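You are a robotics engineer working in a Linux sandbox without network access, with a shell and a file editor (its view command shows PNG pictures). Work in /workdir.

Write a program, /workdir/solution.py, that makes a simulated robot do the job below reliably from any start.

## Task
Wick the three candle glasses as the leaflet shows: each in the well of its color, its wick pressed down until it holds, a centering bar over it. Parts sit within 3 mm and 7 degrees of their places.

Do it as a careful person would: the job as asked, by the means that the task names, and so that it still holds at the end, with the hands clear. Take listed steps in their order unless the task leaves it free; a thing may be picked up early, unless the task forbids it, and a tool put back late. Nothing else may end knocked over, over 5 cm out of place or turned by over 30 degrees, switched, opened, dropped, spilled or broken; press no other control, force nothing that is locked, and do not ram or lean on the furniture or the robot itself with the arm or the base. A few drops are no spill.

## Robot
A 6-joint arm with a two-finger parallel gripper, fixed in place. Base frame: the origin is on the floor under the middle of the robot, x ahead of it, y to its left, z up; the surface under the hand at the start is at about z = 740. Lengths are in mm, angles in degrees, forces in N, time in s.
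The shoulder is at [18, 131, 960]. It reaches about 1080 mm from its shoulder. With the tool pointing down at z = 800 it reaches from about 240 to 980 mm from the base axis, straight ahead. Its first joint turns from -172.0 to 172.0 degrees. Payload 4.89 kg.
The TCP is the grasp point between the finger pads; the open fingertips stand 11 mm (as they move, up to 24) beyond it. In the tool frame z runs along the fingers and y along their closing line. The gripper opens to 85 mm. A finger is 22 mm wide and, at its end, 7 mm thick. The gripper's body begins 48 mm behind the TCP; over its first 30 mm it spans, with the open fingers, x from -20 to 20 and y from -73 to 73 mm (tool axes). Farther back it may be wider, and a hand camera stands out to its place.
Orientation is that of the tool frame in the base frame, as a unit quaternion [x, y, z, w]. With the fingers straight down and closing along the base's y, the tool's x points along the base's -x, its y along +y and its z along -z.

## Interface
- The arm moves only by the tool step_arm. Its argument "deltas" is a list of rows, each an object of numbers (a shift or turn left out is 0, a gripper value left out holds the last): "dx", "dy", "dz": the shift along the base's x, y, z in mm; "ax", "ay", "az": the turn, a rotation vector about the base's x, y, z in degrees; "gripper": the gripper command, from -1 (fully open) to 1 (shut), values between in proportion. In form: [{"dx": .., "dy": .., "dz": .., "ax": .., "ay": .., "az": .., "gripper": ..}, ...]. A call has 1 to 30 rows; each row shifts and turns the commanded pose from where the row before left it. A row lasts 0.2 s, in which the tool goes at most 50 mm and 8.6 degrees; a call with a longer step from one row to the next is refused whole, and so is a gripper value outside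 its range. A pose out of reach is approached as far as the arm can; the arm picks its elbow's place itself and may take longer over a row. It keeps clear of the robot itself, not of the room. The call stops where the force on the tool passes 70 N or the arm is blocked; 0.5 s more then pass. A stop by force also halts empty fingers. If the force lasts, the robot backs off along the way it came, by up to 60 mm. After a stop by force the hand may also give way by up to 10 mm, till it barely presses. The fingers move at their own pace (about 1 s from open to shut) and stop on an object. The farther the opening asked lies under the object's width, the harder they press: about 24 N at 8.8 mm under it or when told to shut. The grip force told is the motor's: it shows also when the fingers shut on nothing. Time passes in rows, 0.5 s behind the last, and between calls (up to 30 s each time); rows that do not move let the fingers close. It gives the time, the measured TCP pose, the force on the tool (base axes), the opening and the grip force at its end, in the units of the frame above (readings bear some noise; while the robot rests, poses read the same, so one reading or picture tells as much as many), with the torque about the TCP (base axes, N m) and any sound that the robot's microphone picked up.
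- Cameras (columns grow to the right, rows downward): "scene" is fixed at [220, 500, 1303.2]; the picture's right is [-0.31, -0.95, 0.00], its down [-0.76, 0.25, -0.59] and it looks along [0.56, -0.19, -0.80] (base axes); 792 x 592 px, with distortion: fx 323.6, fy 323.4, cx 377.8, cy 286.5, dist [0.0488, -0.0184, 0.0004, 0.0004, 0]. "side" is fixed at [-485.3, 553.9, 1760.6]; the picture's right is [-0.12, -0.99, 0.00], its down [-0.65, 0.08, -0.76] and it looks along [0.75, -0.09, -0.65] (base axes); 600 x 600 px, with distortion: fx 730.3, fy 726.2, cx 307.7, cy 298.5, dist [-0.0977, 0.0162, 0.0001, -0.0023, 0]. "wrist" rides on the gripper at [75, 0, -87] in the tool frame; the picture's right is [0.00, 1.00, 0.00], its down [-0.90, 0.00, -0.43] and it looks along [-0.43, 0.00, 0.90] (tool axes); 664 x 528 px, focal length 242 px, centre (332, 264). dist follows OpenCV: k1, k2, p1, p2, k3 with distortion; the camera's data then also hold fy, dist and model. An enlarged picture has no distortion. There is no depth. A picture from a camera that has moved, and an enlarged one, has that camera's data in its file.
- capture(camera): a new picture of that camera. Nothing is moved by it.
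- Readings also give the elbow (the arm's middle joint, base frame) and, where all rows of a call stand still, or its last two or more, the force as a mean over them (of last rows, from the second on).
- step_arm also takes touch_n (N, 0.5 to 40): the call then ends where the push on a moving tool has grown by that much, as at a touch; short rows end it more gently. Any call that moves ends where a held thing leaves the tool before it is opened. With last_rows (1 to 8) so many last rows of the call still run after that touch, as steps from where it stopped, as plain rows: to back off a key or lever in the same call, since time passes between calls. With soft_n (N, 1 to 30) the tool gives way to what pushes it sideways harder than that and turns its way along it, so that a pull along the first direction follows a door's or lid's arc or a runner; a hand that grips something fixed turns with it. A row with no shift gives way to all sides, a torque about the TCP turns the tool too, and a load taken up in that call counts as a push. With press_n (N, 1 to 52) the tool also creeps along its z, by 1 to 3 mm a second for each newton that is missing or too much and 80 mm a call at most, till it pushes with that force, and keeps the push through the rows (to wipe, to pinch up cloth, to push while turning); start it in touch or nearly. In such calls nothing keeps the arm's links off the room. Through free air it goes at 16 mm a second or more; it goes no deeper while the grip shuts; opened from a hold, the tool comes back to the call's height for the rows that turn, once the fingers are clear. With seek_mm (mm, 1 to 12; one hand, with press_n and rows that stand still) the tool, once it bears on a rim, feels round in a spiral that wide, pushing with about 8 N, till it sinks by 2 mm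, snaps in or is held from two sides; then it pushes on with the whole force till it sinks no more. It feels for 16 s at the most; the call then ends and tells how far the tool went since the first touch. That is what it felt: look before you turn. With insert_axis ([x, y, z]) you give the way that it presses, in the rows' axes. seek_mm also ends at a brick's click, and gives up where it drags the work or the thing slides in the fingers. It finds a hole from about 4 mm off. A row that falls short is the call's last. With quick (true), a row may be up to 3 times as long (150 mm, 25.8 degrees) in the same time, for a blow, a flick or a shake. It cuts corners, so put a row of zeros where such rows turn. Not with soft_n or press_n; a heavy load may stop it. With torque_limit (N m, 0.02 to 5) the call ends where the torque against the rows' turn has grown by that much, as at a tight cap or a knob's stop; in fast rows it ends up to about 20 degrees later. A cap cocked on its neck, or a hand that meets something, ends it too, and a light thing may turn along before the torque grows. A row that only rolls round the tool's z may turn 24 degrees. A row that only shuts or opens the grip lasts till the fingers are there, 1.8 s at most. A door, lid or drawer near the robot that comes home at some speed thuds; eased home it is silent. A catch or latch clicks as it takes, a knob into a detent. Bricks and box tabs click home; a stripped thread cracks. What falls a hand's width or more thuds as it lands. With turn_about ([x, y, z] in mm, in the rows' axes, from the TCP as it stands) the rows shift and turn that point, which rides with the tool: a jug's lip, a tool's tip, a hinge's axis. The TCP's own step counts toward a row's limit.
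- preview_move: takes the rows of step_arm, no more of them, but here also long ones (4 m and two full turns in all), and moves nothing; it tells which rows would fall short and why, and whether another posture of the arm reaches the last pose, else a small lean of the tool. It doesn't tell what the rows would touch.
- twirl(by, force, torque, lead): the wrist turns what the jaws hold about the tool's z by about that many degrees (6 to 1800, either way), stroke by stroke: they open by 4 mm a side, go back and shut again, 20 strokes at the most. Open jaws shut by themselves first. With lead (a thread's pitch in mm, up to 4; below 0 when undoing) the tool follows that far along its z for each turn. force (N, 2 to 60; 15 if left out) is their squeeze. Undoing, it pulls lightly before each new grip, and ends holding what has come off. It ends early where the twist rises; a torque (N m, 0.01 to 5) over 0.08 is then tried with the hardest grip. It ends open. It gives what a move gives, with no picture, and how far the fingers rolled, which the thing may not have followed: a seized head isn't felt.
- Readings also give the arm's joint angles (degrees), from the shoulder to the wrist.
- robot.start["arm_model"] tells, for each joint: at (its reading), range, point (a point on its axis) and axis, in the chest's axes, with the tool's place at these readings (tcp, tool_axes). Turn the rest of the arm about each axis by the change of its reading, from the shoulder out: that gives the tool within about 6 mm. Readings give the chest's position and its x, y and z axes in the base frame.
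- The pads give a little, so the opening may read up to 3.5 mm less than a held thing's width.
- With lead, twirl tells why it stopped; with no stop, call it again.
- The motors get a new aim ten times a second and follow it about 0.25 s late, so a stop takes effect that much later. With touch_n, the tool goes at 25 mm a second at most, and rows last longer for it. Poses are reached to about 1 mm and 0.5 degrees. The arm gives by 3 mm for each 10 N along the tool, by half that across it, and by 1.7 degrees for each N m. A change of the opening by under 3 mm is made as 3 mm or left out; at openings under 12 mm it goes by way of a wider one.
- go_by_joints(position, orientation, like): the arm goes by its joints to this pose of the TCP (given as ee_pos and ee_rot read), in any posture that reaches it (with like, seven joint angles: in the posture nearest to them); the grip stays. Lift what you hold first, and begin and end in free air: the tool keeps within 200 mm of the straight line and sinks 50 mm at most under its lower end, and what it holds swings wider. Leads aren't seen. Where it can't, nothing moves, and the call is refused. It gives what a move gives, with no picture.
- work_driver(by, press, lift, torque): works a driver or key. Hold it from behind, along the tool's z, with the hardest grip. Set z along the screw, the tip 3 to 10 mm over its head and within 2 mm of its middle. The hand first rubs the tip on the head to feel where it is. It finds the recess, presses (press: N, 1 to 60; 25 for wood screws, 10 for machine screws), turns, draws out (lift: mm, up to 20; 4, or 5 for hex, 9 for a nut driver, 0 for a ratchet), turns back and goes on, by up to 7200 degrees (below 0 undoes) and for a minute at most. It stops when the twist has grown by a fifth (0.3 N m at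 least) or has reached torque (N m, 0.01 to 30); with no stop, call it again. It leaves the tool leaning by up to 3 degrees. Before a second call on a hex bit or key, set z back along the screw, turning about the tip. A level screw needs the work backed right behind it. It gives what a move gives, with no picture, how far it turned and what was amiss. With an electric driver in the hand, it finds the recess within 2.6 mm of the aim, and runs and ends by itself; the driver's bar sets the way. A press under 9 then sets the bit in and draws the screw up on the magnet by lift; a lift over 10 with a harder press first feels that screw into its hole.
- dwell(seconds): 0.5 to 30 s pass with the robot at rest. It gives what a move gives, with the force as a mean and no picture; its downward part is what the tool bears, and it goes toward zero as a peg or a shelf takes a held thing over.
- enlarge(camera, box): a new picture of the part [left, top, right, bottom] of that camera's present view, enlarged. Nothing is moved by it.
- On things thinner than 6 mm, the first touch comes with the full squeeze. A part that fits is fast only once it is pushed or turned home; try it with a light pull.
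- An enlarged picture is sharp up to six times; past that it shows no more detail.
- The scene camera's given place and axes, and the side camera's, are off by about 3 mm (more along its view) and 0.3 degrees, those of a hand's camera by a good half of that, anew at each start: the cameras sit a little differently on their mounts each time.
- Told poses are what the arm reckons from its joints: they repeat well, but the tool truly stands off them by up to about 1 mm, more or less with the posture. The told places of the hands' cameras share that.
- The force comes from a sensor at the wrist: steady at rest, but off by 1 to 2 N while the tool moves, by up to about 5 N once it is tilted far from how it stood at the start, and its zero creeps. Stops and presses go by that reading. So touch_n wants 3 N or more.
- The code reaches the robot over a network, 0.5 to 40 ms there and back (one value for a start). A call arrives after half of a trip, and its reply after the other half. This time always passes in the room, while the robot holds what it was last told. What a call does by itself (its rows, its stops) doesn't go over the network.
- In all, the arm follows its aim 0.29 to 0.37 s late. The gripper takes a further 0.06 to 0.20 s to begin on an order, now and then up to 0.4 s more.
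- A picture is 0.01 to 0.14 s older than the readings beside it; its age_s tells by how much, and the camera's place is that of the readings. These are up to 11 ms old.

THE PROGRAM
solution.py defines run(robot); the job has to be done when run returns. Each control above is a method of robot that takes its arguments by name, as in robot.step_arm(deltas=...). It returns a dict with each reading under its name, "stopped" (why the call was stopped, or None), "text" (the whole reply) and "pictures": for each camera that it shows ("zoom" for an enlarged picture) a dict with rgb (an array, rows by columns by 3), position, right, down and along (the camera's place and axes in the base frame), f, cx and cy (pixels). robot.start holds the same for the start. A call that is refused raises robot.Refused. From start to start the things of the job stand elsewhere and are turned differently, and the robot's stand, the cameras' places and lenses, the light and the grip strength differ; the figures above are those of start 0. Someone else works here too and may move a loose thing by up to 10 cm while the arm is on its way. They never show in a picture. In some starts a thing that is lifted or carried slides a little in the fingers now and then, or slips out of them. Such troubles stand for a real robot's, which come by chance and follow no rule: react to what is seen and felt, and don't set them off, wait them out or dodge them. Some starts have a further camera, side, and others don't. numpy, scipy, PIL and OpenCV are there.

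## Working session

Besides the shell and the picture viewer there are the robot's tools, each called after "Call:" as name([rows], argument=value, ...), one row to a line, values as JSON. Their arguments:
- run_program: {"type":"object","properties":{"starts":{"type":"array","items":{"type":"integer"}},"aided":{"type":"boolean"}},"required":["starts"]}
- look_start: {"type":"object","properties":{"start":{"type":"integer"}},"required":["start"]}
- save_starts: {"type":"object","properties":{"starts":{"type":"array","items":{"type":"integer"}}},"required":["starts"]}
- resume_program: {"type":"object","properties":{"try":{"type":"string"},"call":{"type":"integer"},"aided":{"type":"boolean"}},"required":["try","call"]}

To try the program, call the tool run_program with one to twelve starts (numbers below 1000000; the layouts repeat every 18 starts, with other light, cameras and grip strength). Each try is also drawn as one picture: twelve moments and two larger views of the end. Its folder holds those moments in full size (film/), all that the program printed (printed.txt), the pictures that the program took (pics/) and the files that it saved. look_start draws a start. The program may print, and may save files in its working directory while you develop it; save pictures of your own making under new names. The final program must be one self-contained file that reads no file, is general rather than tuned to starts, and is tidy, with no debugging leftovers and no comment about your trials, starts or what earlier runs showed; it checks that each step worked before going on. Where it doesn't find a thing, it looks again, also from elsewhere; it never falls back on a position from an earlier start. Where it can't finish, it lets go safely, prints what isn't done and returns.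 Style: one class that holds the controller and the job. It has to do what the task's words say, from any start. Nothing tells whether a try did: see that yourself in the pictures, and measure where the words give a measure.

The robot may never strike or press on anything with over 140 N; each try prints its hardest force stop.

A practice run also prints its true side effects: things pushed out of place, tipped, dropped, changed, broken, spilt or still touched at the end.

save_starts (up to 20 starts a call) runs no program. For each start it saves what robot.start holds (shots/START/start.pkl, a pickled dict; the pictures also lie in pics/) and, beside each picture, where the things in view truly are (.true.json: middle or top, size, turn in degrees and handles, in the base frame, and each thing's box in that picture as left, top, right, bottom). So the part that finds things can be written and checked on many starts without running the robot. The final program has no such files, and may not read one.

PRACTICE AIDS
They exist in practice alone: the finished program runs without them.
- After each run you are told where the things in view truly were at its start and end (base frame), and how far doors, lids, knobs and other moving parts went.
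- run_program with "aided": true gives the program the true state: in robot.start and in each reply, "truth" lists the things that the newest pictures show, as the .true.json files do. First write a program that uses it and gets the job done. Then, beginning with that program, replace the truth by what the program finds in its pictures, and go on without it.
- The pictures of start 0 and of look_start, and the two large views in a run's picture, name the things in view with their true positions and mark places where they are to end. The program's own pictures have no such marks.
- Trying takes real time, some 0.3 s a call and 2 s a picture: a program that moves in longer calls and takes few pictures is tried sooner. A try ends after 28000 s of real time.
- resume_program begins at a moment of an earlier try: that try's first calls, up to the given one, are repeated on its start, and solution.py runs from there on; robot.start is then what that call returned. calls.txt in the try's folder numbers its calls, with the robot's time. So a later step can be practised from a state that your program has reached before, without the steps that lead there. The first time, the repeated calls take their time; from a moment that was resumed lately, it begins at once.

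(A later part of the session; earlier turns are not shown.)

```bash
cd /workdir && cat src/p2_geom.py src/p3_see.py
```

```text
    # ------------------------------------------------------------------ geometry

    @staticmethod
    def pose(position=(0, 0, 0), turn=(0, 0, 0)):
        """A pose from a position and a rotation (a matrix, or a rotation vector in degrees)."""
        pose = np.eye(4)
        is_matrix = np.ndim(turn) == 2
        pose[:3, :3] = turn if is_matrix else Rotation.from_rotvec(turn, degrees=True).as_matrix()
        pose[:3, 3] = position
        return pose

    @staticmethod
    def apply(pose, points):
        return np.asarray(points, float) @ pose[:3, :3].T + pose[:3, 3]

    @staticmethod
    def turn_between(start, end):
        """Rotation vector (base axes, degrees) that takes one pose's axes to another's."""
        return Rotation.from_matrix(end[:3, :3] @ start[:3, :3].T).as_rotvec(degrees=True)

    @staticmethod
    def heading(vector):
        return np.degrees(np.arctan2(vector[1], vector[0]))

    @staticmethod
    def wrap(angle):
        return (angle + 180) % 360 - 180

    @staticmethod
    def distance(a, b):
        return np.linalg.norm(a[:3, 3] - b[:3, 3])

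    @staticmethod
    def tilt(pose):
        return np.degrees(np.arccos(np.clip(pose[2, 2], -1, 1)))

    def raised(self, pose, height):
        return self.pose((0, 0, height)) @ pose

    def turned(self, pose, turn):
        """The pose turned about its own origin by a rotation vector in the base axes."""
        return self.pose(pose[:3, 3], self.pose(turn=turn)[:3, :3] @ pose[:3, :3])

    def tool_pose(self, position, yaw, lean=0.0, roll=0.0):
        """Fingers down, the camera looking toward yaw; lean tips the fingers that way."""
        tilt = Rotation.from_euler("ZYX", [yaw, -lean, roll], degrees=True).as_matrix()
        return self.pose(position, tilt @ self.TOOL_DOWN)

    @staticmethod
    def circle(radius, z, x=0.0, corners=48):
        angle = np.linspace(0, 2 * np.pi, corners, endpoint=False)
        return np.c_[x + radius * np.cos(angle), radius * np.sin(angle), np.full(corners, z)]

    @staticmethod
    def rectangle(x0, x1, y0, y1, z):
        return np.array([[x0, y0, z], [x1, y0, z], [x1, y1, z], [x0, y1, z]], float)

    def corners(self, kind):
        """Points, in the thing's own frame, whose convex hull is its outline."""
        if kind in self.HUES:
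            rings = ((self.GLASS_RADIUS - 2, 0), (self.GLASS_RADIUS, 2),
                     (self.GLASS_RADIUS, self.GLASS_HEIGHT - 1.2),
                     (self.GLASS_RADIUS - 1, self.GLASS_HEIGHT))
            return np.vstack([self.circle(radius, z) for radius, z in rings])
        if kind == "wick":
            return np.vstack([self.circle(self.TAB_RADIUS, 0, corners=24), (0, 0, self.WICK_LENGTH)])
        if kind == "leaflet":
            half, back, top = self.LEAFLET_HALF, self.LEAFLET_BACK, self.LEAFLET_HEIGHT
            return np.array([[-half, 0, 0], [half, 0, 0], [half, back, top], [-half, back, top]])
        *sides, top = {"tray": self.TRAY, "stand": self.STAND, "bar": self.BAR}[kind]
        foot = self.BAR_STEP if kind == "bar" else 0
        return np.vstack([self.rectangle(*sides, foot), self.rectangle(*sides, top)])

    def bar_faces(self):
        """The bar's outlines face by face, each with the face's outward direction."""
        _, end, _, side, top = self.BAR
        step, boss = self.BAR_STEP, self.BAR_BOSS
        half = np.array([(boss - 1, 0), (boss - 1, step), (end, step), (end, top)])
        profile = np.insert(np.vstack([half, half[::-1] * (-1, 1)]), 1, side, 1)
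        tip = np.array([(end, y, z) for y, z in ((side, step), (side, top), (-side, top), (-side, step))])
        faces = [((0, 0, 1), self.rectangle(*self.BAR)),
                 ((0, 0, 1), self.circle(self.BAR_HOLE, top, corners=12)),
                 ((0, 0, -1), self.circle(self.BAR_FUNNEL, 0, corners=16)),
                 ((0, 0, -1), self.rectangle(-boss, boss, -side, side, 0))]
        for sign in (1, -1):
            faces += [((0, sign, 0), profile * (1, sign, 1)), ((sign, 0, 0), tip * (sign, 1, 1)),
                      ((0, 0, -1), self.rectangle(sign * boss, sign * end, -side, side, step))]
        return faces

    def middle(self, kind):
        """The middle of a glass, wick or bar, in its own frame."""
        return np.array([0, 0, self.corners(kind)[:, 2].max() / 2])

    def lowest(self, tool, load):
        """The height of a held thing's lowest point at this pose of the tool."""
        return self.apply(tool @ load.hold, self.surface(load.kind))[:, 2].min()

    def surface(self, kind):
        """Points spread over the thing, in its own frame, to keep the hand clear of."""
        if kind in self.HUES:
            levels = np.linspace(0, self.GLASS_HEIGHT, 7)
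            return np.vstack([self.circle(self.GLASS_RADIUS, z, corners=24) for z in levels])
        if kind == "wick":
            stem = np.linspace((0, 0, 0), (0, 0, self.WICK_LENGTH), 16)
            return np.vstack([stem, self.corners(kind)])
        if kind == "leaflet":
            half, back, top = self.LEAFLET_HALF, self.LEAFLET_BACK, self.LEAFLET_HEIGHT
            x, s = (a.ravel() for a in np.meshgrid(np.linspace(-half, half, 25),
                                                   np.linspace(-1, 1, 41)))
            return np.c_[x, back * (1 + s), top * (1 - abs(s))]
        x0, x1, y0, y1, top = {"tray": self.TRAY, "stand": self.STAND, "bar": self.BAR}[kind]
        x, y, z = np.meshgrid(np.linspace(x0, x1, int(x1 - x0) // 8 + 1),
                              np.linspace(y0, y1, int(y1 - y0) // 8 + 1), (0, top))
        shell = (z == top) | (kind == "bar")
        return np.c_[x[shell], y[shell], z[shell]]

    # ------------------------------------------------------------------ pictures

    def make_view(self, picture):
        """A picture of the hand camera with its told pose and a mask that leaves out the hand."""
        axes = np.c_[picture["right"], picture["down"], picture["along"]]
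        view = SimpleNamespace(
            rgb=picture["rgb"].astype(np.float32) + 4, colours=None,
            told=self.pose(picture["position"], Rotation.from_matrix(axes).as_matrix()),
            lens=np.array([[picture["f"], 0, picture["cx"] - 0.5],
                           [0, picture["f"], picture["cy"] - 0.5], [0, 0, 1]]))
        view.free = np.ones(view.rgb.shape[:2], np.float32)
        for low, high in (*self.finger_boxes(self.opening), ((-20, -73, -78), (20, 73, -53))):
            box = np.array(np.meshgrid(*zip(low, high))).reshape(3, -1).T
            self.blank(view, view.free, self.apply(self.tool, box))
        return view

    def camera(self, view):
        return view.told @ self.mount

    def project(self, view, points):
        local = self.apply(np.linalg.inv(self.camera(view)), points)
        return (local @ view.lens.T)[..., :2] / np.maximum(local[..., 2:], 10)

    def blank(self, view, mask, points):
        """Zero the mask where the convex hull of the points shows."""
        pixels = np.clip(self.project(view, points), -2e4, 2e4).round().astype(np.int32)
        cv2.fillConvexPoly(mask, cv2.convexHull(pixels), 0)

    @staticmethod
    def sample(image, pixels):
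        pixels = np.asarray(pixels, np.float32)
        grid = pixels.reshape(-1, pixels.shape[-2], 2)
        values = cv2.remap(image, grid[..., 0], grid[..., 1], cv2.INTER_LINEAR)
        return values.reshape(pixels.shape[:-1] + image.shape[2:])

    def capture(self):
        return self.make_view(self.robot.capture(camera="wrist")["pictures"]["wrist"])

    def zoom(self, points, margin=12):
        """An enlarged view of the points, and of margin mm around them."""
        here = SimpleNamespace(told=self.tool @ self.told_mount, lens=self.lens)
        points = np.atleast_2d(points)
        pixels = self.project(here, points)
        extra = margin * self.lens[0, 0] / np.linalg.norm(points.mean(0) - here.told[:3, 3])
        low = np.clip(pixels.min(0) - extra, 0, self.picture_size - 60)
        high = np.clip(pixels.max(0) + extra, low + 60, self.picture_size)
        reply = self.robot.enlarge(camera="wrist", box=[int(edge) for edge in (*low, *high)])
        return self.make_view(reply["pictures"]["zoom"])

    def take_white(self, view):
        """The table under the hand gives the colour that counts as neutral."""
        patch = np.mgrid[-100:150:5, -120:120:5].reshape(2, -1).T + self.tool[:2, 3]
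        pixels = self.project(view, np.c_[patch, np.full(len(patch), self.table)])
        rgb = self.sample(view.rgb, pixels)[self.sample(view.free, pixels) > 0.9]
        self.white = np.median(rgb, 0)

    def colours(self, view):
        """For each kind of surface, an image of how well each pixel matches it (0 to 1)."""
        if view.colours is not None:
            return view.colours

        def ramp(values, start, end):
            return np.clip((values - start) / (end - start), 0, 1).astype(np.float32)

        def near(centre, width):
            return ramp(abs(self.wrap(hue - centre)), 1.5 * width, width)

        balanced = cv2.GaussianBlur(view.rgb, (0, 0), 0.7) / self.white
        r, g, b = np.log(balanced).transpose(2, 0, 1)
        u, v = r - (g + b) / 2, 0.866 * (g - b)
        hue, strength, light = np.degrees(np.arctan2(v, u)), np.hypot(u, v), balanced.mean(2)
        grey = (strength < 0.06) & (view.free > 0) & (light > 0.45)
        if grey.mean() > 0.05:
            light /= np.median(light[grey])
        view.colours = {
            "yellow": near(self.HUES["yellow"], 9) * ramp(strength, 0.3, 0.45),
            "green": near(self.HUES["green"], 36) * ramp(strength, 0.1, 0.17),
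            "blue": near(self.HUES["blue"], 24) * ramp(strength, 0.12, 0.22),
            "bar": near(26, 10) * ramp(strength, 0.35, 0.5) * ramp(light, 0.55, 0.7),
            "stand": near(20, 20) * ramp(strength, 0.12, 0.22) * ramp(light, 0.75, 0.62),
            "tray": near(52, 16) * ramp(strength, 0.1, 0.16) * ramp(light, 0.9, 1.1),
            "leaflet": ramp(strength, 0.2, 0.14) * ramp(light, 1.05, 1.25),
            "table": ramp(strength, 0.14, 0.09) * ramp(light, 0.4, 0.55) * ramp(light, 1.3, 1.15)}
        view.colours["yellow"] *= np.maximum(ramp(light, 1.05, 0.9), ramp(strength, 0.55, 0.7))
        return view.colours

    # ------------------------------------------------------------------ coarse search

    def template(self, kind, yaw, cell):
        """Top-view masks of a thing and of the band around it, and the heights they hold at."""
        boxes = {"tray": self.TRAY, "stand": self.STAND, "bar": self.BAR,
                 "leaflet": (-self.LEAFLET_HALF, self.LEAFLET_HALF, 0, 24, 8)}
        if kind in self.HUES:
            size, heights = self.GLASS_RADIUS, (4, 33, 62)
        else:
            x0, x1, y0, y1, top = boxes[kind]
            size, heights = np.hypot(x1, y1 - y0), (top - 2,)
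        span = int((size + 30) / cell)
        north, east = np.mgrid[-span:span + 1, -span:span + 1] * cell
        cos, sin = np.cos(np.radians(yaw)), np.sin(np.radians(yaw))
        x, y = cos * east + sin * north, cos * north - sin * east
        if kind in self.HUES:
            gap = np.hypot(x, y) - self.GLASS_RADIUS
        else:
            gap = np.maximum.reduce([x0 - x, x - x1, y0 - y, y - y1])
        inside, band = gap < -1, (gap > 4) & (gap < 18)
        if kind == "leaflet":
            band &= y < y1
        if kind == "tray":
            x0, x1, y0, y1 = self.LABEL
            along = np.min([abs(x - middle) for middle in self.WELL_X], 0)
            labels = (along < x1) & (y > y0) & (y < y1)
            inside &= ~labels & (np.hypot(along, y) > self.WELL_RADIUS)
            band |= labels
        return [(mask / mask.sum()).astype(np.float32) for mask in (inside, band)], heights

    def top_view(self, view, image, height, origin, cell, cells):
        """An image of the view laid on a square grid at this height over the table."""
        plane = np.array([[cell, 0, origin[0]], [0, cell, origin[1]],
                          [0, 0, self.table + height], [0, 0, 1]])
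        warp = view.lens @ np.linalg.inv(self.camera(view))[:3] @ plane
        flat = cv2.warpPerspective(image, warp, (cells, cells),
                                   flags=cv2.INTER_LINEAR | cv2.WARP_INVERSE_MAP)
        flat[np.tensordot(warp[2, 1::-1], np.indices((cells, cells)), 1) < -warp[2, 2]] = 0
        return flat.transpose(2, 0, 1)

    def outline_table(self, views):
        """The table is the hull of the largest patch that has its grey in all views."""
        cell, cells = 8.0, 170
        origin = self.tray.pose[:2, 3] - cell * cells / 2
        seen, grey = sum(
            self.top_view(view, np.dstack([view.free, view.free * self.colours(view)["table"]]),
                          0, origin, cell, cells) for view in views)
        mask = cv2.morphologyEx((grey > 0.7 * seen).astype(np.uint8), cv2.MORPH_OPEN, np.ones((5, 5)))
        patches, _ = cv2.findContours(mask, cv2.RETR_EXTERNAL, cv2.CHAIN_APPROX_SIMPLE)
        if patches:
            hull = cv2.convexHull(max(patches, key=cv2.contourArea))
            self.table_outline = (origin + cell * hull).astype(np.float32)

    def inside_table(self, point):
        """How far a point lies within the table's edge."""
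        if self.table_outline is None:
            return np.inf
        return cv2.pointPolygonTest(self.table_outline, (float(point[0]), float(point[1])), True)

    def search(self, views, kind, centre, radius, most=2):
        """Scores and poses near centre where a thing's colour and shape show on the table."""
        cell = 4.0 if kind in ("tray", "leaflet") else 3.0
        (inside, _), heights = self.template(kind, 0, cell)
        border = len(inside) // 2
        cells = int(2 * radius / cell) + 2 * border
        origin = centre[:2, 3] - cell * cells / 2
        total = np.zeros((3, cells, cells), np.float32)
        for view in views:
            usable = view.free.copy()
            for thing in self.things:
                if thing.placed or thing.kind in ("tray", "leaflet"):
                    self.blank(view, usable, self.apply(thing.pose, self.corners(thing.kind)))
            colours = self.colours(view)
            layers = np.dstack([usable, usable * colours[kind], usable * colours["table"]])
            for height in heights:
                total += self.top_view(view, layers, height, origin, cell, cells) / len(heights)
        seen, match, table = total
        weight = np.minimum(seen, 1)
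        match, table = (layer * weight / np.maximum(seen, 1e-3) for layer in (match, table))

        def blur(layer, mask):
            return cv2.filter2D(layer, -1, mask, borderType=cv2.BORDER_CONSTANT)

        yaws = {"tray": range(0, 360, 5), "leaflet": range(0, 360, 4),
                "stand": range(0, 180, 6), "bar": range(0, 180, 9)}.get(kind, (0,))
        best, best_yaw = np.zeros((2, cells, cells), np.float32)
        for yaw in yaws:
            (inside, band), _ = self.template(kind, yaw, cell)
< truncated lines 291-334 >
...     image = image * (0.2 * view.free + 0.8 * plain)
            votes *= 0.15 + self.sample(image, self.project(view, grid)).reshape(shape)
        glasses = [other for other in self.things if other.kind in self.HUES]
        cells = ((self.obstacles(thing, *glasses) - origin) / cell).round().astype(int)
        taken = np.zeros(shape, bool)
        taken[tuple(cells[((cells >= 0) & (cells < shape)).all(1)].T)] = True
        return votes * ~ndimage.maximum_filter(taken, 5)

    def search_space(self, views, thing, centre, radius):
        """Poses of the lines in space (x along them) that look most like the part."""
        cell = 2.0
        origin = np.array([*(centre[:2] - radius), self.table])
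        shape = (int(2 * radius / cell),) * 2 + (int(140 / cell),)
        length, blur, most = {"bar": (2 * self.BAR[1], 2.5, 2), "wick": (self.WICK_LENGTH - 6, 0.6, 6)
                              }.get(thing.kind, (self.GLASS_HEIGHT / 2, 8, 1))
        count = int(length / cell)
        votes = self.votes(views, thing, origin, cell, shape)
        votes = ndimage.gaussian_filter(votes, blur, mode="constant")
        pairs = np.random.default_rng(0).choice(np.argsort(votes, axis=None)[-3000:], (2, 30000))
        first, second = np.stack(np.unravel_index(pairs, shape), axis=-1)
        apart = np.linalg.norm(second - first, axis=1)
        good = (apart > 8) & (apart < count)
        ways = (second - first)[good] / apart[good, None]
        lines = first[good, None] + np.arange(-count, count + 1)[:, None] * ways[:, None]
        along = ndimage.map_coordinates(votes, lines.transpose(2, 0, 1), order=1)
        scores = ndimage.uniform_filter1d(along, count, mode="constant")
        middles = origin + cell * lines[np.arange(len(lines)), scores.argmax(1)]
        scores, found = scores.max(1), []
        while len(found) < most and scores.max(initial=0) > 0.1:
            middle, way = middles[scores.argmax()], ways[scores.argmax()]
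            level = np.cross(way, (1e-3, 1e-4, 1))
            level /= np.linalg.norm(level)
            found.append(self.pose(middle, np.c_[way, level, np.cross(way, level)]))
            scores[np.linalg.norm(middles - middle, axis=1) < 30] = 0
        return found

    def find_in_space(self, views, thing, last, radius):
        """The pose of a part near its last one, and the share of its outline that lies on edges."""
        kind, middle = thing.kind, self.pose(self.middle(thing.kind))
        if kind == "bar":
            turns, shifts = [(spin, 0, 0) for spin in range(0, 360, 45)], [0]
            spreads, reaches = (3, 3, 3, 10, 4, 4), (6, 4, 2.5, 1.5, 1, 0.8)
        elif kind == "wick":
            turns, shifts = [(0, 90, 0), (0, -90, 0)], np.arange(-36, 37, 1.5)
            spreads, reaches = (1, 1, 2, 1.5, 1.5, 0.1), (1.5, 1, 0.8)
        else:
            turns = np.vstack([self.circle(tilt, 0, corners=count)
                               for tilt, count in ((0, 1), (45, 6), (90, 8), (135, 6), (180, 1))])
            shifts, spreads, reaches = [0], (5, 5, 5, 10, 10, 0.1), (8, 5, 3, 2, 1.5, 1)

        def vary(start, values):
            return start @ middle @ self.pose(values[:3], values[3:]) @ np.linalg.inv(middle)

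        def scores(maps, poses):
            return np.mean([self.edge_scores(view, edges, kind, poses[len(poses) // 2], poses)
                            for view, edges in zip(views, maps)], 0)

        coarse, fine = ([self.edge_maps(view, spread) for view in views] for spread in (1.5, 0.1))
        nearby = np.array([self.pose(shift) @ last
                           for shift in np.mgrid[-24:25:2, -24:25:2, 0:25:3].reshape(3, -1).T])
        guesses = [last, nearby[scores(coarse, nearby).argmax()]]
        for line, turn in product(self.search_space(views, thing, (last @ middle)[:3, 3], radius), turns):
            poses = np.array([line @ self.pose((x, 0, 0), turn) for x in shifts]) @ np.linalg.inv(middle)
            guesses.append(poses[scores(coarse, poses).argmax()])
        fits = [self.fit(views, kind, guess, vary, spreads, reaches, True) for guess in guesses]
        return max(fits, key=lambda fit: scores(fine, fit[0][None])[0] + fit[1] / 4)

    # ------------------------------------------------------------------ fitting outlines

    def contrast(self, view, kind, fine=False):
        """An image in which the thing is brighter than its surroundings; if fine, all colours."""
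        rgb = cv2.GaussianBlur(view.rgb, (0, 0), 0.8) / self.white
        r, g, b = np.log(rgb).transpose(2, 0, 1)
        if fine:
            return np.dstack([(r + g + b) / 6, r - g, 0.7 * (g - b)])
        if kind in ("tray", "leaflet"):
            return rgb.mean(2)
        if kind in ("bar", "stand"):
            return 1.5 * (r - g)
        darkest = np.minimum.reduce([r, g, b])
        return 0.5 * np.maximum.reduce([r, g, b]) - darkest

    def outlines(self, view, kind, pose, fine=False):
        """Closed lines on the thing, in its own frame, with its bright side always on one hand.

        If fine, lines inside its silhouette are added.
        """
        def silhouette(corners):
            pixels = self.project(view, self.apply(pose, corners)).astype(np.float32)
            return corners[cv2.convexHull(pixels, clockwise=True, returnPoints=False).ravel()]

        if kind == "tray":
            top = self.TRAY[4]
            label = self.rectangle(*self.LABEL, top + 0.3)
            return ([self.rectangle(*self.TRAY)]
                    + [self.circle(self.WELL_RADIUS, top, x)[::-1] for x in self.WELL_X]
                    + [label[::-1] + (x, 0, 0) for x in self.WELL_X])
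        if kind == "stand":
            sockets = [self.circle(self.SOCKET_RADIUS, self.STAND[4], x) for x in self.SOCKET_X]
            return [self.rectangle(*self.STAND)] + (sockets if fine else [])
        if kind == "wick":
            stem = [self.circle(self.WICK_WIDTH / 2, z, corners=16) for z in (8, self.WICK_LENGTH)]
            return [self.circle(self.TAB_RADIUS, 1), silhouette(np.vstack(stem))]
        if fine and kind == "bar":
            eye = self.apply(np.linalg.inv(pose), self.camera(view)[:3, 3])
            return [line for outward, line in self.bar_faces() if (eye - line[0]) @ outward > 0]
        lines = [silhouette(self.corners(kind))]
        if fine:
            lines += [self.circle(self.GLASS_RADIUS - self.GLASS_WALL, self.GLASS_HEIGHT - 0.7)]
        return lines

    def outline_points(self, view, kind, pose, fine):
        """Points along the outlines, their pixels, and the outward normals in the picture."""
        lines = self.outlines(view, kind, pose, fine)
        starts, ends = (np.vstack([np.roll(line, shift, 0) for line in lines]) for shift in (0, -1))
        spacing = 8 if kind == "leaflet" else 2.5
        counts = np.maximum(np.linalg.norm(ends - starts, axis=1) // spacing, 1).astype(int)
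        share = np.concatenate([(np.arange(n) + 0.5) / n for n in counts])[:, None]
        sides = np.repeat(ends - starts, counts, 0)
        points = np.repeat(starts, counts, 0) + share * sides
        pixels = self.project(view, self.apply(pose, points))
        along = self.project(view, self.apply(pose, points + 0.01 * sides)) - pixels
        along /= np.linalg.norm(along, axis=1, keepdims=True) + 1e-9
        return points, pixels, along[:, ::-1] * (-1, 1)

    def edges(self, view, image, kind, pose, reach):
        """Points of the outlines, the picture's edges within reach mm of them, and their normals.

        Also gives how many points could be looked at.
        """
        fine = image.ndim == 3
        points, pixels, outward = self.outline_points(view, kind, pose, fine)
        along = outward[:, ::-1] * (1, -1)
        depth = self.apply(np.linalg.inv(self.camera(view)) @ pose, points)[:, 2]
        scale = view.lens[0, 0] / np.median(depth)
        width = np.ceil(max(reach * scale, 1.5)) + 1.5
        offsets = np.arange(-width, width + 0.1, 0.5)
        rays = pixels[:, None] + offsets[:, None] * outward[:, None]
        profile = np.mean([self.sample(image, rays + k * along[:, None]) for k in (-1.5, 0, 1.5)], 0)
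        drop, offsets = profile[:, :-4] - profile[:, 4:], offsets[2:-2]
        if fine:
            drop = np.linalg.norm(drop, axis=2)
        peak = (drop * np.exp(-0.5 * (offsets / width) ** 2)).argmax(1)
        peak = np.clip(peak, 1, len(offsets) - 2)
        a, b, c = (drop[np.arange(len(points)), peak + k] for k in (-1, 0, 1))
        shift = offsets[peak] + np.clip(0.25 * (a - c) / np.minimum(a - 2 * b + c, -1e-6), -1, 1)
        visible = (self.sample(view.free, rays).min(1) > 0.99) & (depth > 20)
        good = visible & (b > 0.035)
        found = pixels + shift[:, None] * outward
        return points[good], found[good], outward[good] / max(scale, 1.5), visible.sum()

    def fit(self, views, kind, pose, vary, spreads, reaches, fine=False):
        """Lay a thing's outlines on the edges in the views.

        vary(pose, values) gives the pose changed by the free values, which are expected to lie
        within spreads. Returns the pose and the share of its visible outline that lies on edges.
        """
        images = [self.contrast(view, kind, fine) for view in views]
        values, spreads = np.zeros(len(spreads)), np.asarray(spreads, float)
        for reach in reaches:
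            now = vary(pose, values)
            edges = [self.edges(view, image, kind, now, reach) for view, image in zip(views, images)]
            if sum(len(edge[0]) for edge in edges) < 12:
                return pose, 0.0

            def misses(trial):
                moved = vary(pose, trial)
                parts = [((self.project(view, self.apply(moved, points)) - found) * normals).sum(1)
                         for view, (points, found, normals, _) in zip(views, edges)]
                return np.concatenate(parts + [0.15 * trial / spreads])

            result = least_squares(misses, values, bounds=(-3 * spreads, 3 * spreads),
                                   loss="cauchy", f_scale=0.2 * reach, max_nfev=12)
            values = result.x
        on_edge = (abs(result.fun[:-len(spreads)]) < 0.5).sum()
        return vary(pose, values), on_edge / max(sum(edge[3] for edge in edges), 40)

    def fit_on_table(self, views, kind, pose, reaches, fine=False):
        def slide(start, values):
            return self.pose((*values[:2], 0)) @ self.turned(start, (0, 0, values[2]))
        return self.fit(views, kind, pose, slide, (10, 10, 10), reaches, fine)

    def edge_maps(self, view, spread=0.1):
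        """For eight directions, how clearly an edge across that direction shows near each pixel."""
        image = cv2.GaussianBlur(self.contrast(view, None, True), (0, 0), 1)
        down, right = np.gradient(image, axis=(0, 1))
        slopes = np.array([np.linalg.norm(np.cos(angle) * right + np.sin(angle) * down, axis=2)
                           for angle in np.arange(8) * np.pi / 8], np.float32)
        slopes = np.maximum(slopes - np.roll(slopes, 4, 0), 0)
        window = (15 + int(6 * spread),) * 2
        return np.array([cv2.GaussianBlur(clear, (0, 0), spread) - cv2.blur(clear, window)
                         for clear in slopes / (slopes + 0.025)]) * (1 + spread / 3)

    def edge_scores(self, view, maps, kind, pose, others):
        """How well the thing's outlines, as they show at pose, lie on edges at the other poses."""
        points, _, normals = self.outline_points(view, kind, pose, True)
        turn = np.round(np.arctan2(normals[:, 1], normals[:, 0]) * 8 / np.pi).astype(int) % 8
        moved = points @ others[:, :3, :3].transpose(0, 2, 1) + others[:, None, :3, 3]
        column, row = self.project(view, moved).round().astype(int).transpose(2, 0, 1)
        rows, columns = view.free.shape
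        inside = (row >= 0) & (row < rows) & (column >= 0) & (column < columns)
        row, column = row * inside, column * inside
        return 1.25 * (maps[turn, row, column] * view.free[row, column] * inside).mean(1)

    def tip_scores(self, view, poses):
        """How clearly a held wick's tip shows at the poses: dark against the slit between the pads."""
        light = np.log(cv2.GaussianBlur(view.rgb.mean(2), (0, 0), 1.5))
        heights = self.WICK_LENGTH + np.array([[-2], [2]])
        pixels = self.project(view, poses[:, None, :3, 3] + heights * poses[:, None, :3, 2])
        column, row = np.clip(pixels, 0, np.array(light.shape[::-1]) - 1).astype(int).T
        return np.clip(light[row[1], column[1]] - light[row[0], column[0]], 0, 0.5) / 3

    def find_hold(self, thing):
        """How the held thing sits in the hand. It can slide and swing between the pads."""
        start = self.tool @ thing.hold
        points = self.apply(start, self.corners(thing.kind))
        view = self.zoom(np.vstack([points, points - (0, 0, 30)]))
        pose, share = self.fit_in_hand(view, thing.kind, start)
        if share < 0.45:
            raise RuntimeError("it does not show in the hand")
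        return np.linalg.inv(self.tool) @ pose

    def fit_in_hand(self, view, kind, start):
        """The held thing's pose, searched round start, and the share of its outline on edges."""
        if kind == "wick":
            spreads, shifts = (0.4, 0.5, 0.3, 0.1), np.mgrid[-2:3:2, -1:2, -45:31:1.25]
        else:
            spreads, shifts = (2, 0.5, 2, 2), np.mgrid[-6:7:1.5, -1:2, -36:5:1.5]
            view.free[:] = 1  # the part covers the fingers more than they cover it
        side = self.tool[:3, 1]
        ahead = np.cross(side, (0, 0, 1))
        pads = self.pose(self.apply(self.tool, (0, 0, 10)))

        def slide(pose, values):
            shift = self.pose(values[0] * ahead + values[1] * side + (0, 0, values[2]))
            return shift @ self.turned(pads, values[3] * side) @ np.linalg.inv(pads) @ pose

        def scores(maps, pose, others):
            swings = np.linalg.norm(others[:, :3, 2] - start[:3, 2], axis=1)
            extra = self.tip_scores(view, others) - 0.15 * swings if kind == "wick" else 0
            return self.edge_scores(view, maps, kind, pose, others) + extra

        swung = np.array([slide(start, (0, 0, 0, angle)) for angle in range(-24, 25)])
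        trials = np.repeat(swung[:, None], shifts[0].size, 1)
        trials[..., :3, 3] += shifts.reshape(3, -1).T @ (ahead, side, (0, 0, 1))
        trials = trials.reshape(-1, 4, 4)
        coarse = scores(self.edge_maps(view, 3), start, trials)
        guesses = [start]
        for _ in range(8):
            guesses.append(trials[coarse.argmax()])
            coarse[np.linalg.norm((trials - guesses[-1]) * (30, 30, 30, 1), axis=(1, 2)) < 2.5] = -1
        fits = [self.fit([view], kind, guess, slide, spreads, (1.5, 1, 0.7), True) for guess in guesses]
        maps = self.edge_maps(view)
        fine = [scores(maps, pose, pose[None])[0] + share / 4 for pose, share in fits]
        fine[0] += 0.06
        return fits[int(np.argmax(fine))]
```

```bash
cd /workdir && sed -n 170,222p src/p3_see.py
```

```text
        yaws = {"tray": range(0, 360, 5), "leaflet": range(0, 360, 4),
                "stand": range(0, 180, 6), "bar": range(0, 180, 9)}.get(kind, (0,))
        best, best_yaw = np.zeros((2, cells, cells), np.float32)
        for yaw in yaws:
            (inside, band), _ = self.template(kind, yaw, cell)
            around = np.maximum(blur(weight, band), 0.2)
            score = (blur(match, inside) / np.maximum(blur(weight, inside), 0.6)
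                     - blur(match, band) / around)
            score *= np.clip(blur(table, band) / around / 0.3, 0, 1)
            best_yaw[score > best] = yaw
            best = np.maximum(best, score)
        found = []
        best[best < cv2.dilate(best, np.ones((5, 5)))] = 0
        best = np.pad(best[border:-border, border:-border], border)
        while len(found) < most and best.max() > 0.3:
            row, column = np.unravel_index(best.argmax(), best.shape)
            yaw, place = float(best_yaw[row, column]), origin + cell * np.array([column, row])
            if self.inside_table(place) > 0 or kind == "leaflet":
                found.append((best.max(), self.pose((*place, self.table), (0, 0, yaw))))
            axes = (int(75 / cell), int(18 / cell)) if kind == "bar" else (int(45 / cell),) * 2
            cv2.ellipse(best, (int(column), int(row)), axes, yaw, 0, 360, 0, -1)
        return found

    def thin_lines(self, view, distance):
        """An image of where lines as thin as a wick at this distance show, light or dark."""
        size = int(1.1 * self.WICK_WIDTH * view.lens[0, 0] / distance) * 2 + 3
        disc = cv2.getStructuringElement(cv2.MORPH_ELLIPSE, (size, size))
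        light = np.log(cv2.GaussianBlur(view.rgb.mean(2), (0, 0), 0.8))
        bright, dark = (cv2.morphologyEx(light, shape, disc)
                        for shape in (cv2.MORPH_TOPHAT, cv2.MORPH_BLACKHAT))
        on_tray = cv2.dilate(self.colours(view)["tray"], disc)
        return np.clip((np.maximum(bright, dark * on_tray) - 0.03) / 0.1, 0, 1)

    def votes(self, views, thing, origin, cell, shape):
        """For each cell of a grid in space, how well all views show a part of this kind there."""
        grid = origin + cell * np.indices(shape).reshape(3, shape[0], -1).transpose(1, 2, 0)
        left, right, front, _, top = self.TRAY
        printed = [self.apply(self.tray.pose, self.rectangle(left, right, front - 4, self.LABEL[3], top))]
        printed += [self.apply(sheet.pose, self.corners("leaflet")) for sheet in self.all_of("leaflet")]
        votes = np.ones(shape)
        for view in views:
            if thing.kind == "wick":
                image = self.thin_lines(view, np.linalg.norm(view.told[:3, 3] - grid.mean((0, 1))))
            else:
                image = self.colours(view)[thing.kind]
            plain = view.free.copy()
            for points in printed:
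                self.blank(view, plain, points)
            image = image * (0.2 * view.free + 0.8 * plain)
            votes *= 0.15 + self.sample(image, self.project(view, grid)).reshape(shape)
        glasses = [other for other in self.things if other.kind in self.HUES]
        cells = ((self.obstacles(thing, *glasses) - origin) / cell).round().astype(int)
        taken = np.zeros(shape, bool)
```

```bash
cd /workdir && cat src/p4_move.py src/p5_boxes.py src/p9_tail.py; cat mk.sh; cat ev.sh
```

```text
    # ------------------------------------------------------------------ planning

    def pinches(self, thing):
        """Ways to pinch a part: cost, point and closing direction in its own frame, and width."""
        if thing.kind == "bar":
            _, end, _, side, top = self.BAR
            ways = [(abs(x) / 12, x, (0, 1, 0), 2 * side) for x in (0, -12, 12, -24, 24, -32, 32)]
            ways += [(12, 0, (1, 0, 0), 2 * end), (12, 0, (0, 0, 1), top)]
            return [(cost, (x, 0, top / 2), sign * np.array(closing), width)
                    for cost, x, closing, width in ways for sign in (1, -1)]
        if thing.kind == "wick":
            width, top = self.WICK_WIDTH, self.WICK_LENGTH
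            depths = (45,) if self.tilt(thing.pose) > 60 else (20, 4)
        else:
            width, top, depths = 2 * self.GLASS_RADIUS, self.GLASS_HEIGHT, (18,)
        return [(3 * rank, (0, 0, top - depth), closing, width)
                for rank, depth in enumerate(depths) for closing in self.circle(1, 0, corners=36)]

    def plan_grasp(self, thing):
        """The grasp that is in reach, keeps clear of the others and lets the part be set upright."""
        floor = self.apply(thing.pose, self.surface(thing.kind))[:, 2].min()
        options = []
        for cost, point, closing, width in self.pinches(thing):
            closing = thing.pose[:3, :3] @ closing
            if abs(closing[2]) > (0.1 if self.tilt(thing.pose) > 60 and width < 5 else 0.5):
                continue
            tip = self.finger_reach(width)
            for lean in range(-60, 41, 5):
                tool = self.tool_pose((0, 0, 0), self.heading(closing) - 90, lean,
                                      np.degrees(np.arcsin(closing[2])))
                tool[:3, 3] = self.apply(thing.pose, point)
                tool[:3, 3] -= (tip - 1.5) * tool[:3, 2] if thing.kind == "bar" else 0
                corner = self.apply(tool, self.rectangle(-11.5, 11.5, 0, 0, tip))[:, 2].min()
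                tool[2, 3] += max(floor + 2 - corner, 0)
                up = thing.pose[:3, 2] @ tool[:3, :3]
                later = np.degrees(np.arctan2(-up[0], -up[2]))
                if self.tilt(thing.pose) > 135 and width > 60:  # a bar turns over by way of its side
                    later -= 90 * np.sign(later)
                useless = abs(up[1]) > 0.5 or not -62 < later < 38
                effort = cost + (abs(lean) + abs(later)) / 10 + 10 * abs(closing[2]) + 40 * useless
                for tight, spare in enumerate((14, 7) if thing.kind == "bar" else (20, 10)):
                    options.append((effort + tight, tool, min(width + spare, self.FULL_OPENING), width))
        best = self.choose(options, self.obstacles(thing))
        if best is None:
            raise RuntimeError("it cannot be reached")
        return SimpleNamespace(tool=best[1], opening=best[2], width=best[3])

    def plan_placing(self, seat, parking, like=None):
        """The tool pose that puts the held thing on a seat; with like, the one nearest to that."""
        turns = (0, 180) if self.held.kind == "bar" and not parking else range(0, 360, 5)
        tools = [self.turned(seat, (0, 0, turn)) @ np.linalg.inv(self.held.hold) for turn in turns]
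        if like is not None:
            return min(tools, key=lambda tool: np.linalg.norm(self.turn_between(like, tool)))
        beneath = [thing for thing in self.things
                   if thing.placed and np.linalg.norm(thing.pose[:2, 3] - seat[:2, 3]) < 10]
        opening = min(self.opening + 11, self.FULL_OPENING)
        options = [(np.linalg.norm(self.turn_between(self.tool, tool)) / 200, tool, opening)
                   for tool in tools]
        best = self.choose(options, self.obstacles(*beneath))
        if best is None:
            raise RuntimeError("its place cannot be reached with this hold")
        return best[1]

    def parking_seats(self):
        """Poses on a free spot for the held thing, from upright to just as it hangs."""
        kind, now = self.held.kind, self.tool @ self.held.hold
        others = self.obstacles()[::5, :2]

        def cost(spot):
            crowded = max(170 - np.linalg.norm(others - spot, axis=1).min(), 0)
            awkward = max(abs(np.linalg.norm(spot - self.base) - 560) - 100, 0)
            near_edge = max(130 - self.inside_table(spot), 0)
            return np.linalg.norm(spot - now[:2, 3]) + 6 * (crowded + awkward + near_edge)

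        spot = min(np.mgrid[-600:601:30, -600:601:30].reshape(2, -1).T + self.tray.pose[:2, 3], key=cost)
        turns = (0, 25, -25, 90, -90, 105, -105) if kind == "bar" else (0,)
        rests = [self.pose(turn=(turn, 0, 0)) for turn in turns]
        rests.append(self.pose(turn=now[:3, :3]))
        return [self.pose((*spot, self.table + 3 - self.apply(rest, self.surface(kind))[:, 2].min())) @ rest
                for rest in rests]

    def viewpoint(self, point, distance, yaw, lean=0):
        """A tool pose from which the point shows, clear of the fingers, at about that distance."""
        options = []
        for turn, tip, farther in product(range(-180, 180, 15), range(-30, 46, 5), (0, 60, 120)):
            tool = self.tool_pose((0, 0, 0), yaw + turn, tip)
            sight = self.told_mount[:3, 3] + (distance + farther) * np.array([-0.14, 0, 0.99])
            tool[:3, 3] = point - tool[:3, :3] @ sight
            options.append((abs(turn) / 15 + abs(tip - lean) / 10 + farther / 30, tool,
                            self.FULL_OPENING))
        best = self.choose(options, self.obstacles(), margins=(25, 15), lift=0)
        if best is None:
            raise RuntimeError("there is no free place to look from")
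        return best[1]

    def choose(self, options, obstacles, margins=(10, 7, 4, 1.5), lift=80):
        """Of (cost, tool pose, opening, ...), the cheapest that the hand can come down to."""
        best, best_cost = None, np.inf
        for option in sorted(options, key=lambda option: option[0]):
            cost, tool, opening = option[:3]
            if cost >= best_cost:
                break
            arm = self.posture(tool)
            spare = min(arm.spare, self.posture(self.raised(tool, lift)).spare)
            if spare < 0 or abs(arm.roll) > 165 or self.tilt(tool) < 115:
                continue
            if any(self.distance(tool, missed) < 70
                   and np.linalg.norm(self.turn_between(tool, missed)) < 20 for missed in self.missed):
                continue
            cost += abs(arm.roll) / 120 if lift else 0
            for margin in margins:
                total = cost + 6 * (1 - margin / margins[0])
                if total >= best_cost:
                    break
                if self.headroom(tool, opening, obstacles, margin) <= 0:
                    best, best_cost = option, total
        return best

    def obstacles(self, *ignored):
        clouds = [self.apply(thing.pose, self.surface(thing.kind)) for thing in self.things
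                  if not any(thing is other for other in ignored)]
        return np.vstack(clouds + [np.zeros((0, 3))])

    def headroom(self, tool, opening, obstacles, margin, load=None):
        """How far hand, wrist and load must rise from a pose to be over the table and obstacles."""
        joints = self.posture(tool).joints
        parts = [(tool, np.concatenate([self.finger_boxes(opening), self.HAND_BOXES])),
                 (np.eye(4), joints[:, None] + [[-self.JOINT_RADIUS], [self.JOINT_RADIUS]])]
        if load:
            points = self.surface(load.kind)
            parts.append((tool @ load.hold, np.array([[points.min(0), points.max(0)]])))
        rise = -np.inf
        for frame, boxes in parts:
            up = frame[2, :3] + 1e-9
            rise = max(rise, self.table + 1 - frame[2, 3] - (boxes * up).min(1).sum(1).min())
            local = self.apply(np.linalg.inv(frame), obstacles)
            for boxes in (np.array([[boxes.min((0, 1)), boxes.max((0, 1))]]), boxes):
                ends = (local[:, None, None] - boxes - [[-margin], [margin]]) / up
                enter, leave = ends.min(2).max(2), ends.max(2).min(2)
                local = local[(enter < leave).any(1)]
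            rise = max(rise, leave[enter < leave].max(initial=-np.inf))
        return rise

    def read_arm(self, start):
        """Take the arm's link lengths from its model."""
        model = start["arm_model"]
        points = np.array(model["point"]) + start["chest position"]
        axes = np.array(model["axis"])
        self.base, self.shoulder_height = points[0, :2], points[1, 2]
        self.links = [np.linalg.norm(np.cross(points[b] - points[a], axes[1]))
                      for a, b in ((1, 3), (3, 4))]
        self.side_offset = (points[5] - points[0]) @ axes[1]
        self.wrist_offset = abs((points[6] - points[5]) @ axes[5])
        self.tool_length = abs((model["tcp"] - np.array(model["point"][5])) @ axes[6])

    def posture(self, tool):
        """For a tool pose: the first and last joint's angles, the reach to spare, the wrist's joints."""
        along = tool[:3, 2]
        wrist = tool[:3, 3] - self.tool_length * along
        out = wrist[:2] - self.base
        swing = np.arctan2(out[1], out[0]) - np.arcsin(
            self.side_offset / max(np.linalg.norm(out), self.side_offset))
        side = np.array([-np.sin(swing), np.cos(swing), 0])
        ahead = np.cross(along, side)
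        ahead /= np.linalg.norm(ahead)
        bend = wrist - self.wrist_offset * ahead
        forearm = bend - self.side_offset * side
        span = forearm - (*self.base, self.shoulder_height)
        stretch, (upper, lower) = np.linalg.norm(span), self.links
        bow = np.arccos(min((upper ** 2 + stretch ** 2 - lower ** 2) / (2 * upper * stretch), 1))
        elbow_ahead = upper * np.sin(np.arccos(span[2] / stretch) - bow)
        roll = np.degrees(np.arctan2(np.cross(ahead, -tool[:3, 0]) @ along, ahead @ -tool[:3, 0]))
        return SimpleNamespace(swing=np.degrees(swing), roll=roll,
                               spare=min(0.988 * (upper + lower) - stretch, stretch - 220, elbow_ahead + 80),
                               joints=np.array([wrist, bend, forearm]))

    def track(self, goal, bow, spacing):
        """Poses from here to goal along a line that is bowed to one side and kept within reach."""
        start = self.aim
        arms = self.posture(start), self.posture(goal)
        twist = arms[1].swing - arms[0].swing - (arms[1].roll - arms[0].roll)
        rest = self.turn_between(self.turned(start, (0, 0, twist)), goal)
        rest = self.pose(turn=(0, 0, -twist))[:3, :3] @ rest
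        way = goal[:3, 3] - start[:3, 3]
        aside = bow * np.cross(way, (0, 0, 1))
        steps = max(np.linalg.norm(way[:2]) * (1 + abs(bow)) / spacing, abs(twist) / 8,
                    np.linalg.norm(rest) / 5)
        poses = [self.pose(share * way + np.sin(np.pi * share) * aside)
                 @ self.turned(self.turned(start, share * rest), (0, 0, share * twist))
                 for share in np.linspace(0, 1, int(steps) + 2)]
        for pose in poses[1:-1]:
            for _ in range(30):
                out = pose[:2, 3] - self.base
                short = -self.posture(pose).spare
                if short <= 3:
                    break
                inward = 1 if np.linalg.norm(out) > 600 else -1
                pose[:2, 3] -= inward * out / np.linalg.norm(out) * min(short, 20)
        return poses

    def route(self, goal, opening=0, extra=0):
        """The lowest way to goal over everything seen, with extra mm to spare, in short legs.

        A load is carried low and over the table; the empty hand passes high over all parts.
        """
        obstacles, widest, load = self.obstacles(), max(self.opening, opening), self.held
        margin, spacing = (8, 16) if load else (20, 35)
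        best_cost = np.inf
        for bow in (0, 0.15, -0.15, 0.3, -0.3, 0.5, -0.5, 0.8, -0.8):
            poses = self.track(goal, bow, spacing)
            places = np.array([pose[:3, 3] for pose in poses])
            steps = np.linalg.norm(np.diff(places[:, :2], axis=0), axis=1)
            if steps.sum() >= best_cost:
                break
            gone = np.r_[0, steps.cumsum()]
            levels = []
            for pose, near in zip(poses, np.minimum(gone, gone[-1] - gone)):
                rise = self.headroom(pose, widest, obstacles, min(margin, 3 + near / 4), load)
                if load:
                    rise = max(rise, self.table + self.CARRY_HEIGHT - self.lowest(pose, load))
                else:
                    rise = max(rise, 0, self.table + 160 - pose[2, 3])
                levels.append(pose[2, 3] + rise)
            levels = np.maximum(levels[:-1], levels[1:]) + extra
            cost = (steps * (1 + (levels - min(levels.min(), places[:, 2].min())) / 25)).sum()
            if load:
                cost += 100 * sum(self.inside_table(place) < 40 for place in places)
            if cost < best_cost:
                best_cost, best = cost, (poses, levels)
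        legs, last = [[]], self.aim
        for start, end, level in zip(best[0], best[0][1:], best[1]):
            for pose in (start, end):
                legs[-1].append(self.raised(pose, level - pose[2, 3]))
                if self.distance(last, legs[-1][-1]) > 26:
                    last = legs[-1][-1]
                    legs.append([])
        legs[-1].append(goal)
        return legs

    def travel(self, goal, opening=None):
        """Take the empty hand to a pose."""
        poses = [pose for leg in self.route(goal, opening or 0) for pose in leg]
        if not self.move(*poses, opening=opening):
            self.missed.append(goal)
            raise RuntimeError("the arm was stopped on its way")

    # ------------------------------------------------------------------ moving

    def note(self, reply):
        self.tool = self.pose(reply["ee_pos"], Rotation.from_quat(reply["ee_rot"]).as_matrix())
        self.opening = float(np.clip(reply["gripper_width"], 0, self.FULL_OPENING))
        self.force = np.array(reply.get("mean force", reply["ft_force"]), float)
        for line in reply["text"].splitlines():
            if line.startswith("heard"):
                self.sounds += re.findall("[a-z]+", line)[1:]

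    def move(self, *poses, opening=None, pace=45, **options):
        """Go through the poses in straight rows of at most pace mm. False if stopped before."""
        rows = []
        for pose in poses:
            shift, turn = pose[:3, 3] - self.aim[:3, 3], self.turn_between(self.aim, pose)
            count = int(np.ceil(max(np.linalg.norm(shift) / pace, np.linalg.norm(turn) / 8) - 1e-6))
            row = map(float, np.r_[shift, turn] / max(count, 1))
            rows += [dict(zip(("dx", "dy", "dz", "ax", "ay", "az"), row))] * count
            self.aim = pose.copy()
        rows += [{"dz": 0.0}, {"dz": 0.0}]
        if opening is not None:
            rows[0] = {**rows[0], "gripper": self.grip_command(opening)}
        for first in range(0, len(rows), 30):
            reply = self.robot.step_arm(deltas=rows[first:first + 30], **options)
            self.note(reply)
            if reply["stopped"] or "out of reach" in reply["text"]:
                self.aim = self.tool.copy()
                return False
        return True

    def settle(self, goal):
        """Go to a pose in free air and take out what the arm misses it by."""
        self.move(goal)
        for _ in range(3):
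            miss = goal[:3, 3] - self.tool[:3, 3]
            if np.linalg.norm(miss) < 0.6:
                break
            self.move(self.pose(0.7 * miss) @ self.aim)
        self.aim = goal.copy()

    def press_down(self, goal, push):
        """Go down toward goal, giving way sideways, until the load bears this push or snaps home."""
        free_steps = 2
        for _ in range(40):
            above, load = self.tool[2, 3] - goal[2, 3], self.force - self.idle_force
            if load[2] > push or above < 1 or "snap" in self.sounds:
                return
            free_steps = free_steps + 1 if load[2] < 2 else 0
            if free_steps < 3:
                aside = 0.1 * load[:2] * (np.linalg.norm(load[:2]) > 1.5)
                self.move(self.pose((*aside, -1.5)) @ self.aim)
            else:
                depth, pace = (above - 16, 3) if above > 26 else (above, 1.5)
                if not self.move(self.raised(self.aim, -depth), pace=pace, touch_n=3):
                    free_steps = -1

    def grip_command(self, opening):
        return float(np.clip(1 - 2 * opening / self.FULL_OPENING, -1, 1))

    def grip(self, opening):
        self.note(self.robot.step_arm(deltas=[{"gripper": self.grip_command(opening)}]))

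    @staticmethod
    def finger_reach(opening):
        """How far the fingertips stand beyond the TCP at this opening."""
        return np.sqrt(57 ** 2 - (opening / 2 - 6) ** 2) - 32.7

    def finger_boxes(self, opening):
        """Boxes round the pads, the fingers and their links, as low and high corners (tool frame)."""
        pad, tip = opening / 2, self.finger_reach(opening)
        boxes = np.array([[(-11.5, pad, tip - 38), (11.5, pad + 7.5, tip)],
                          [(-8, pad + 3, tip - 38), (8, pad + 15, tip - 4)],
                          [(-20, pad + 1, -60), (20, pad + 31, tip - 36)]])
        return np.concatenate([boxes, np.sort(boxes * (1, -1, 1), axis=1)])


def run(robot):
    CandleWicker(robot).run()
#!/bin/sh
cd /workdir; cat src/p*.py > solution.py; [ "$1" = final ] || cat dev/debug.py >> solution.py; python3 -m py_compile solution.py
#!/bin/sh
# events of a run batch: ev.sh NNN[_startK] width lines
for d in /workdir/runs/$1*; do echo "== ${d##*/} $(grep -o 'gf [0-9.]*' $d/log.txt | head -1)"; grep -v "^  [fhp.] \|^mount\|^map\|heard: snap\|All three" $d/log.txt | grep -v "${4:-^G }" | grep -v "T [0-9]* \(.* glass .*781.0\]\|wick .*81[01].0\]\|centering bar .*817.0\]\) tilt 0" | cut -c1-${2:-170} | head -${3:-14}; done
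```

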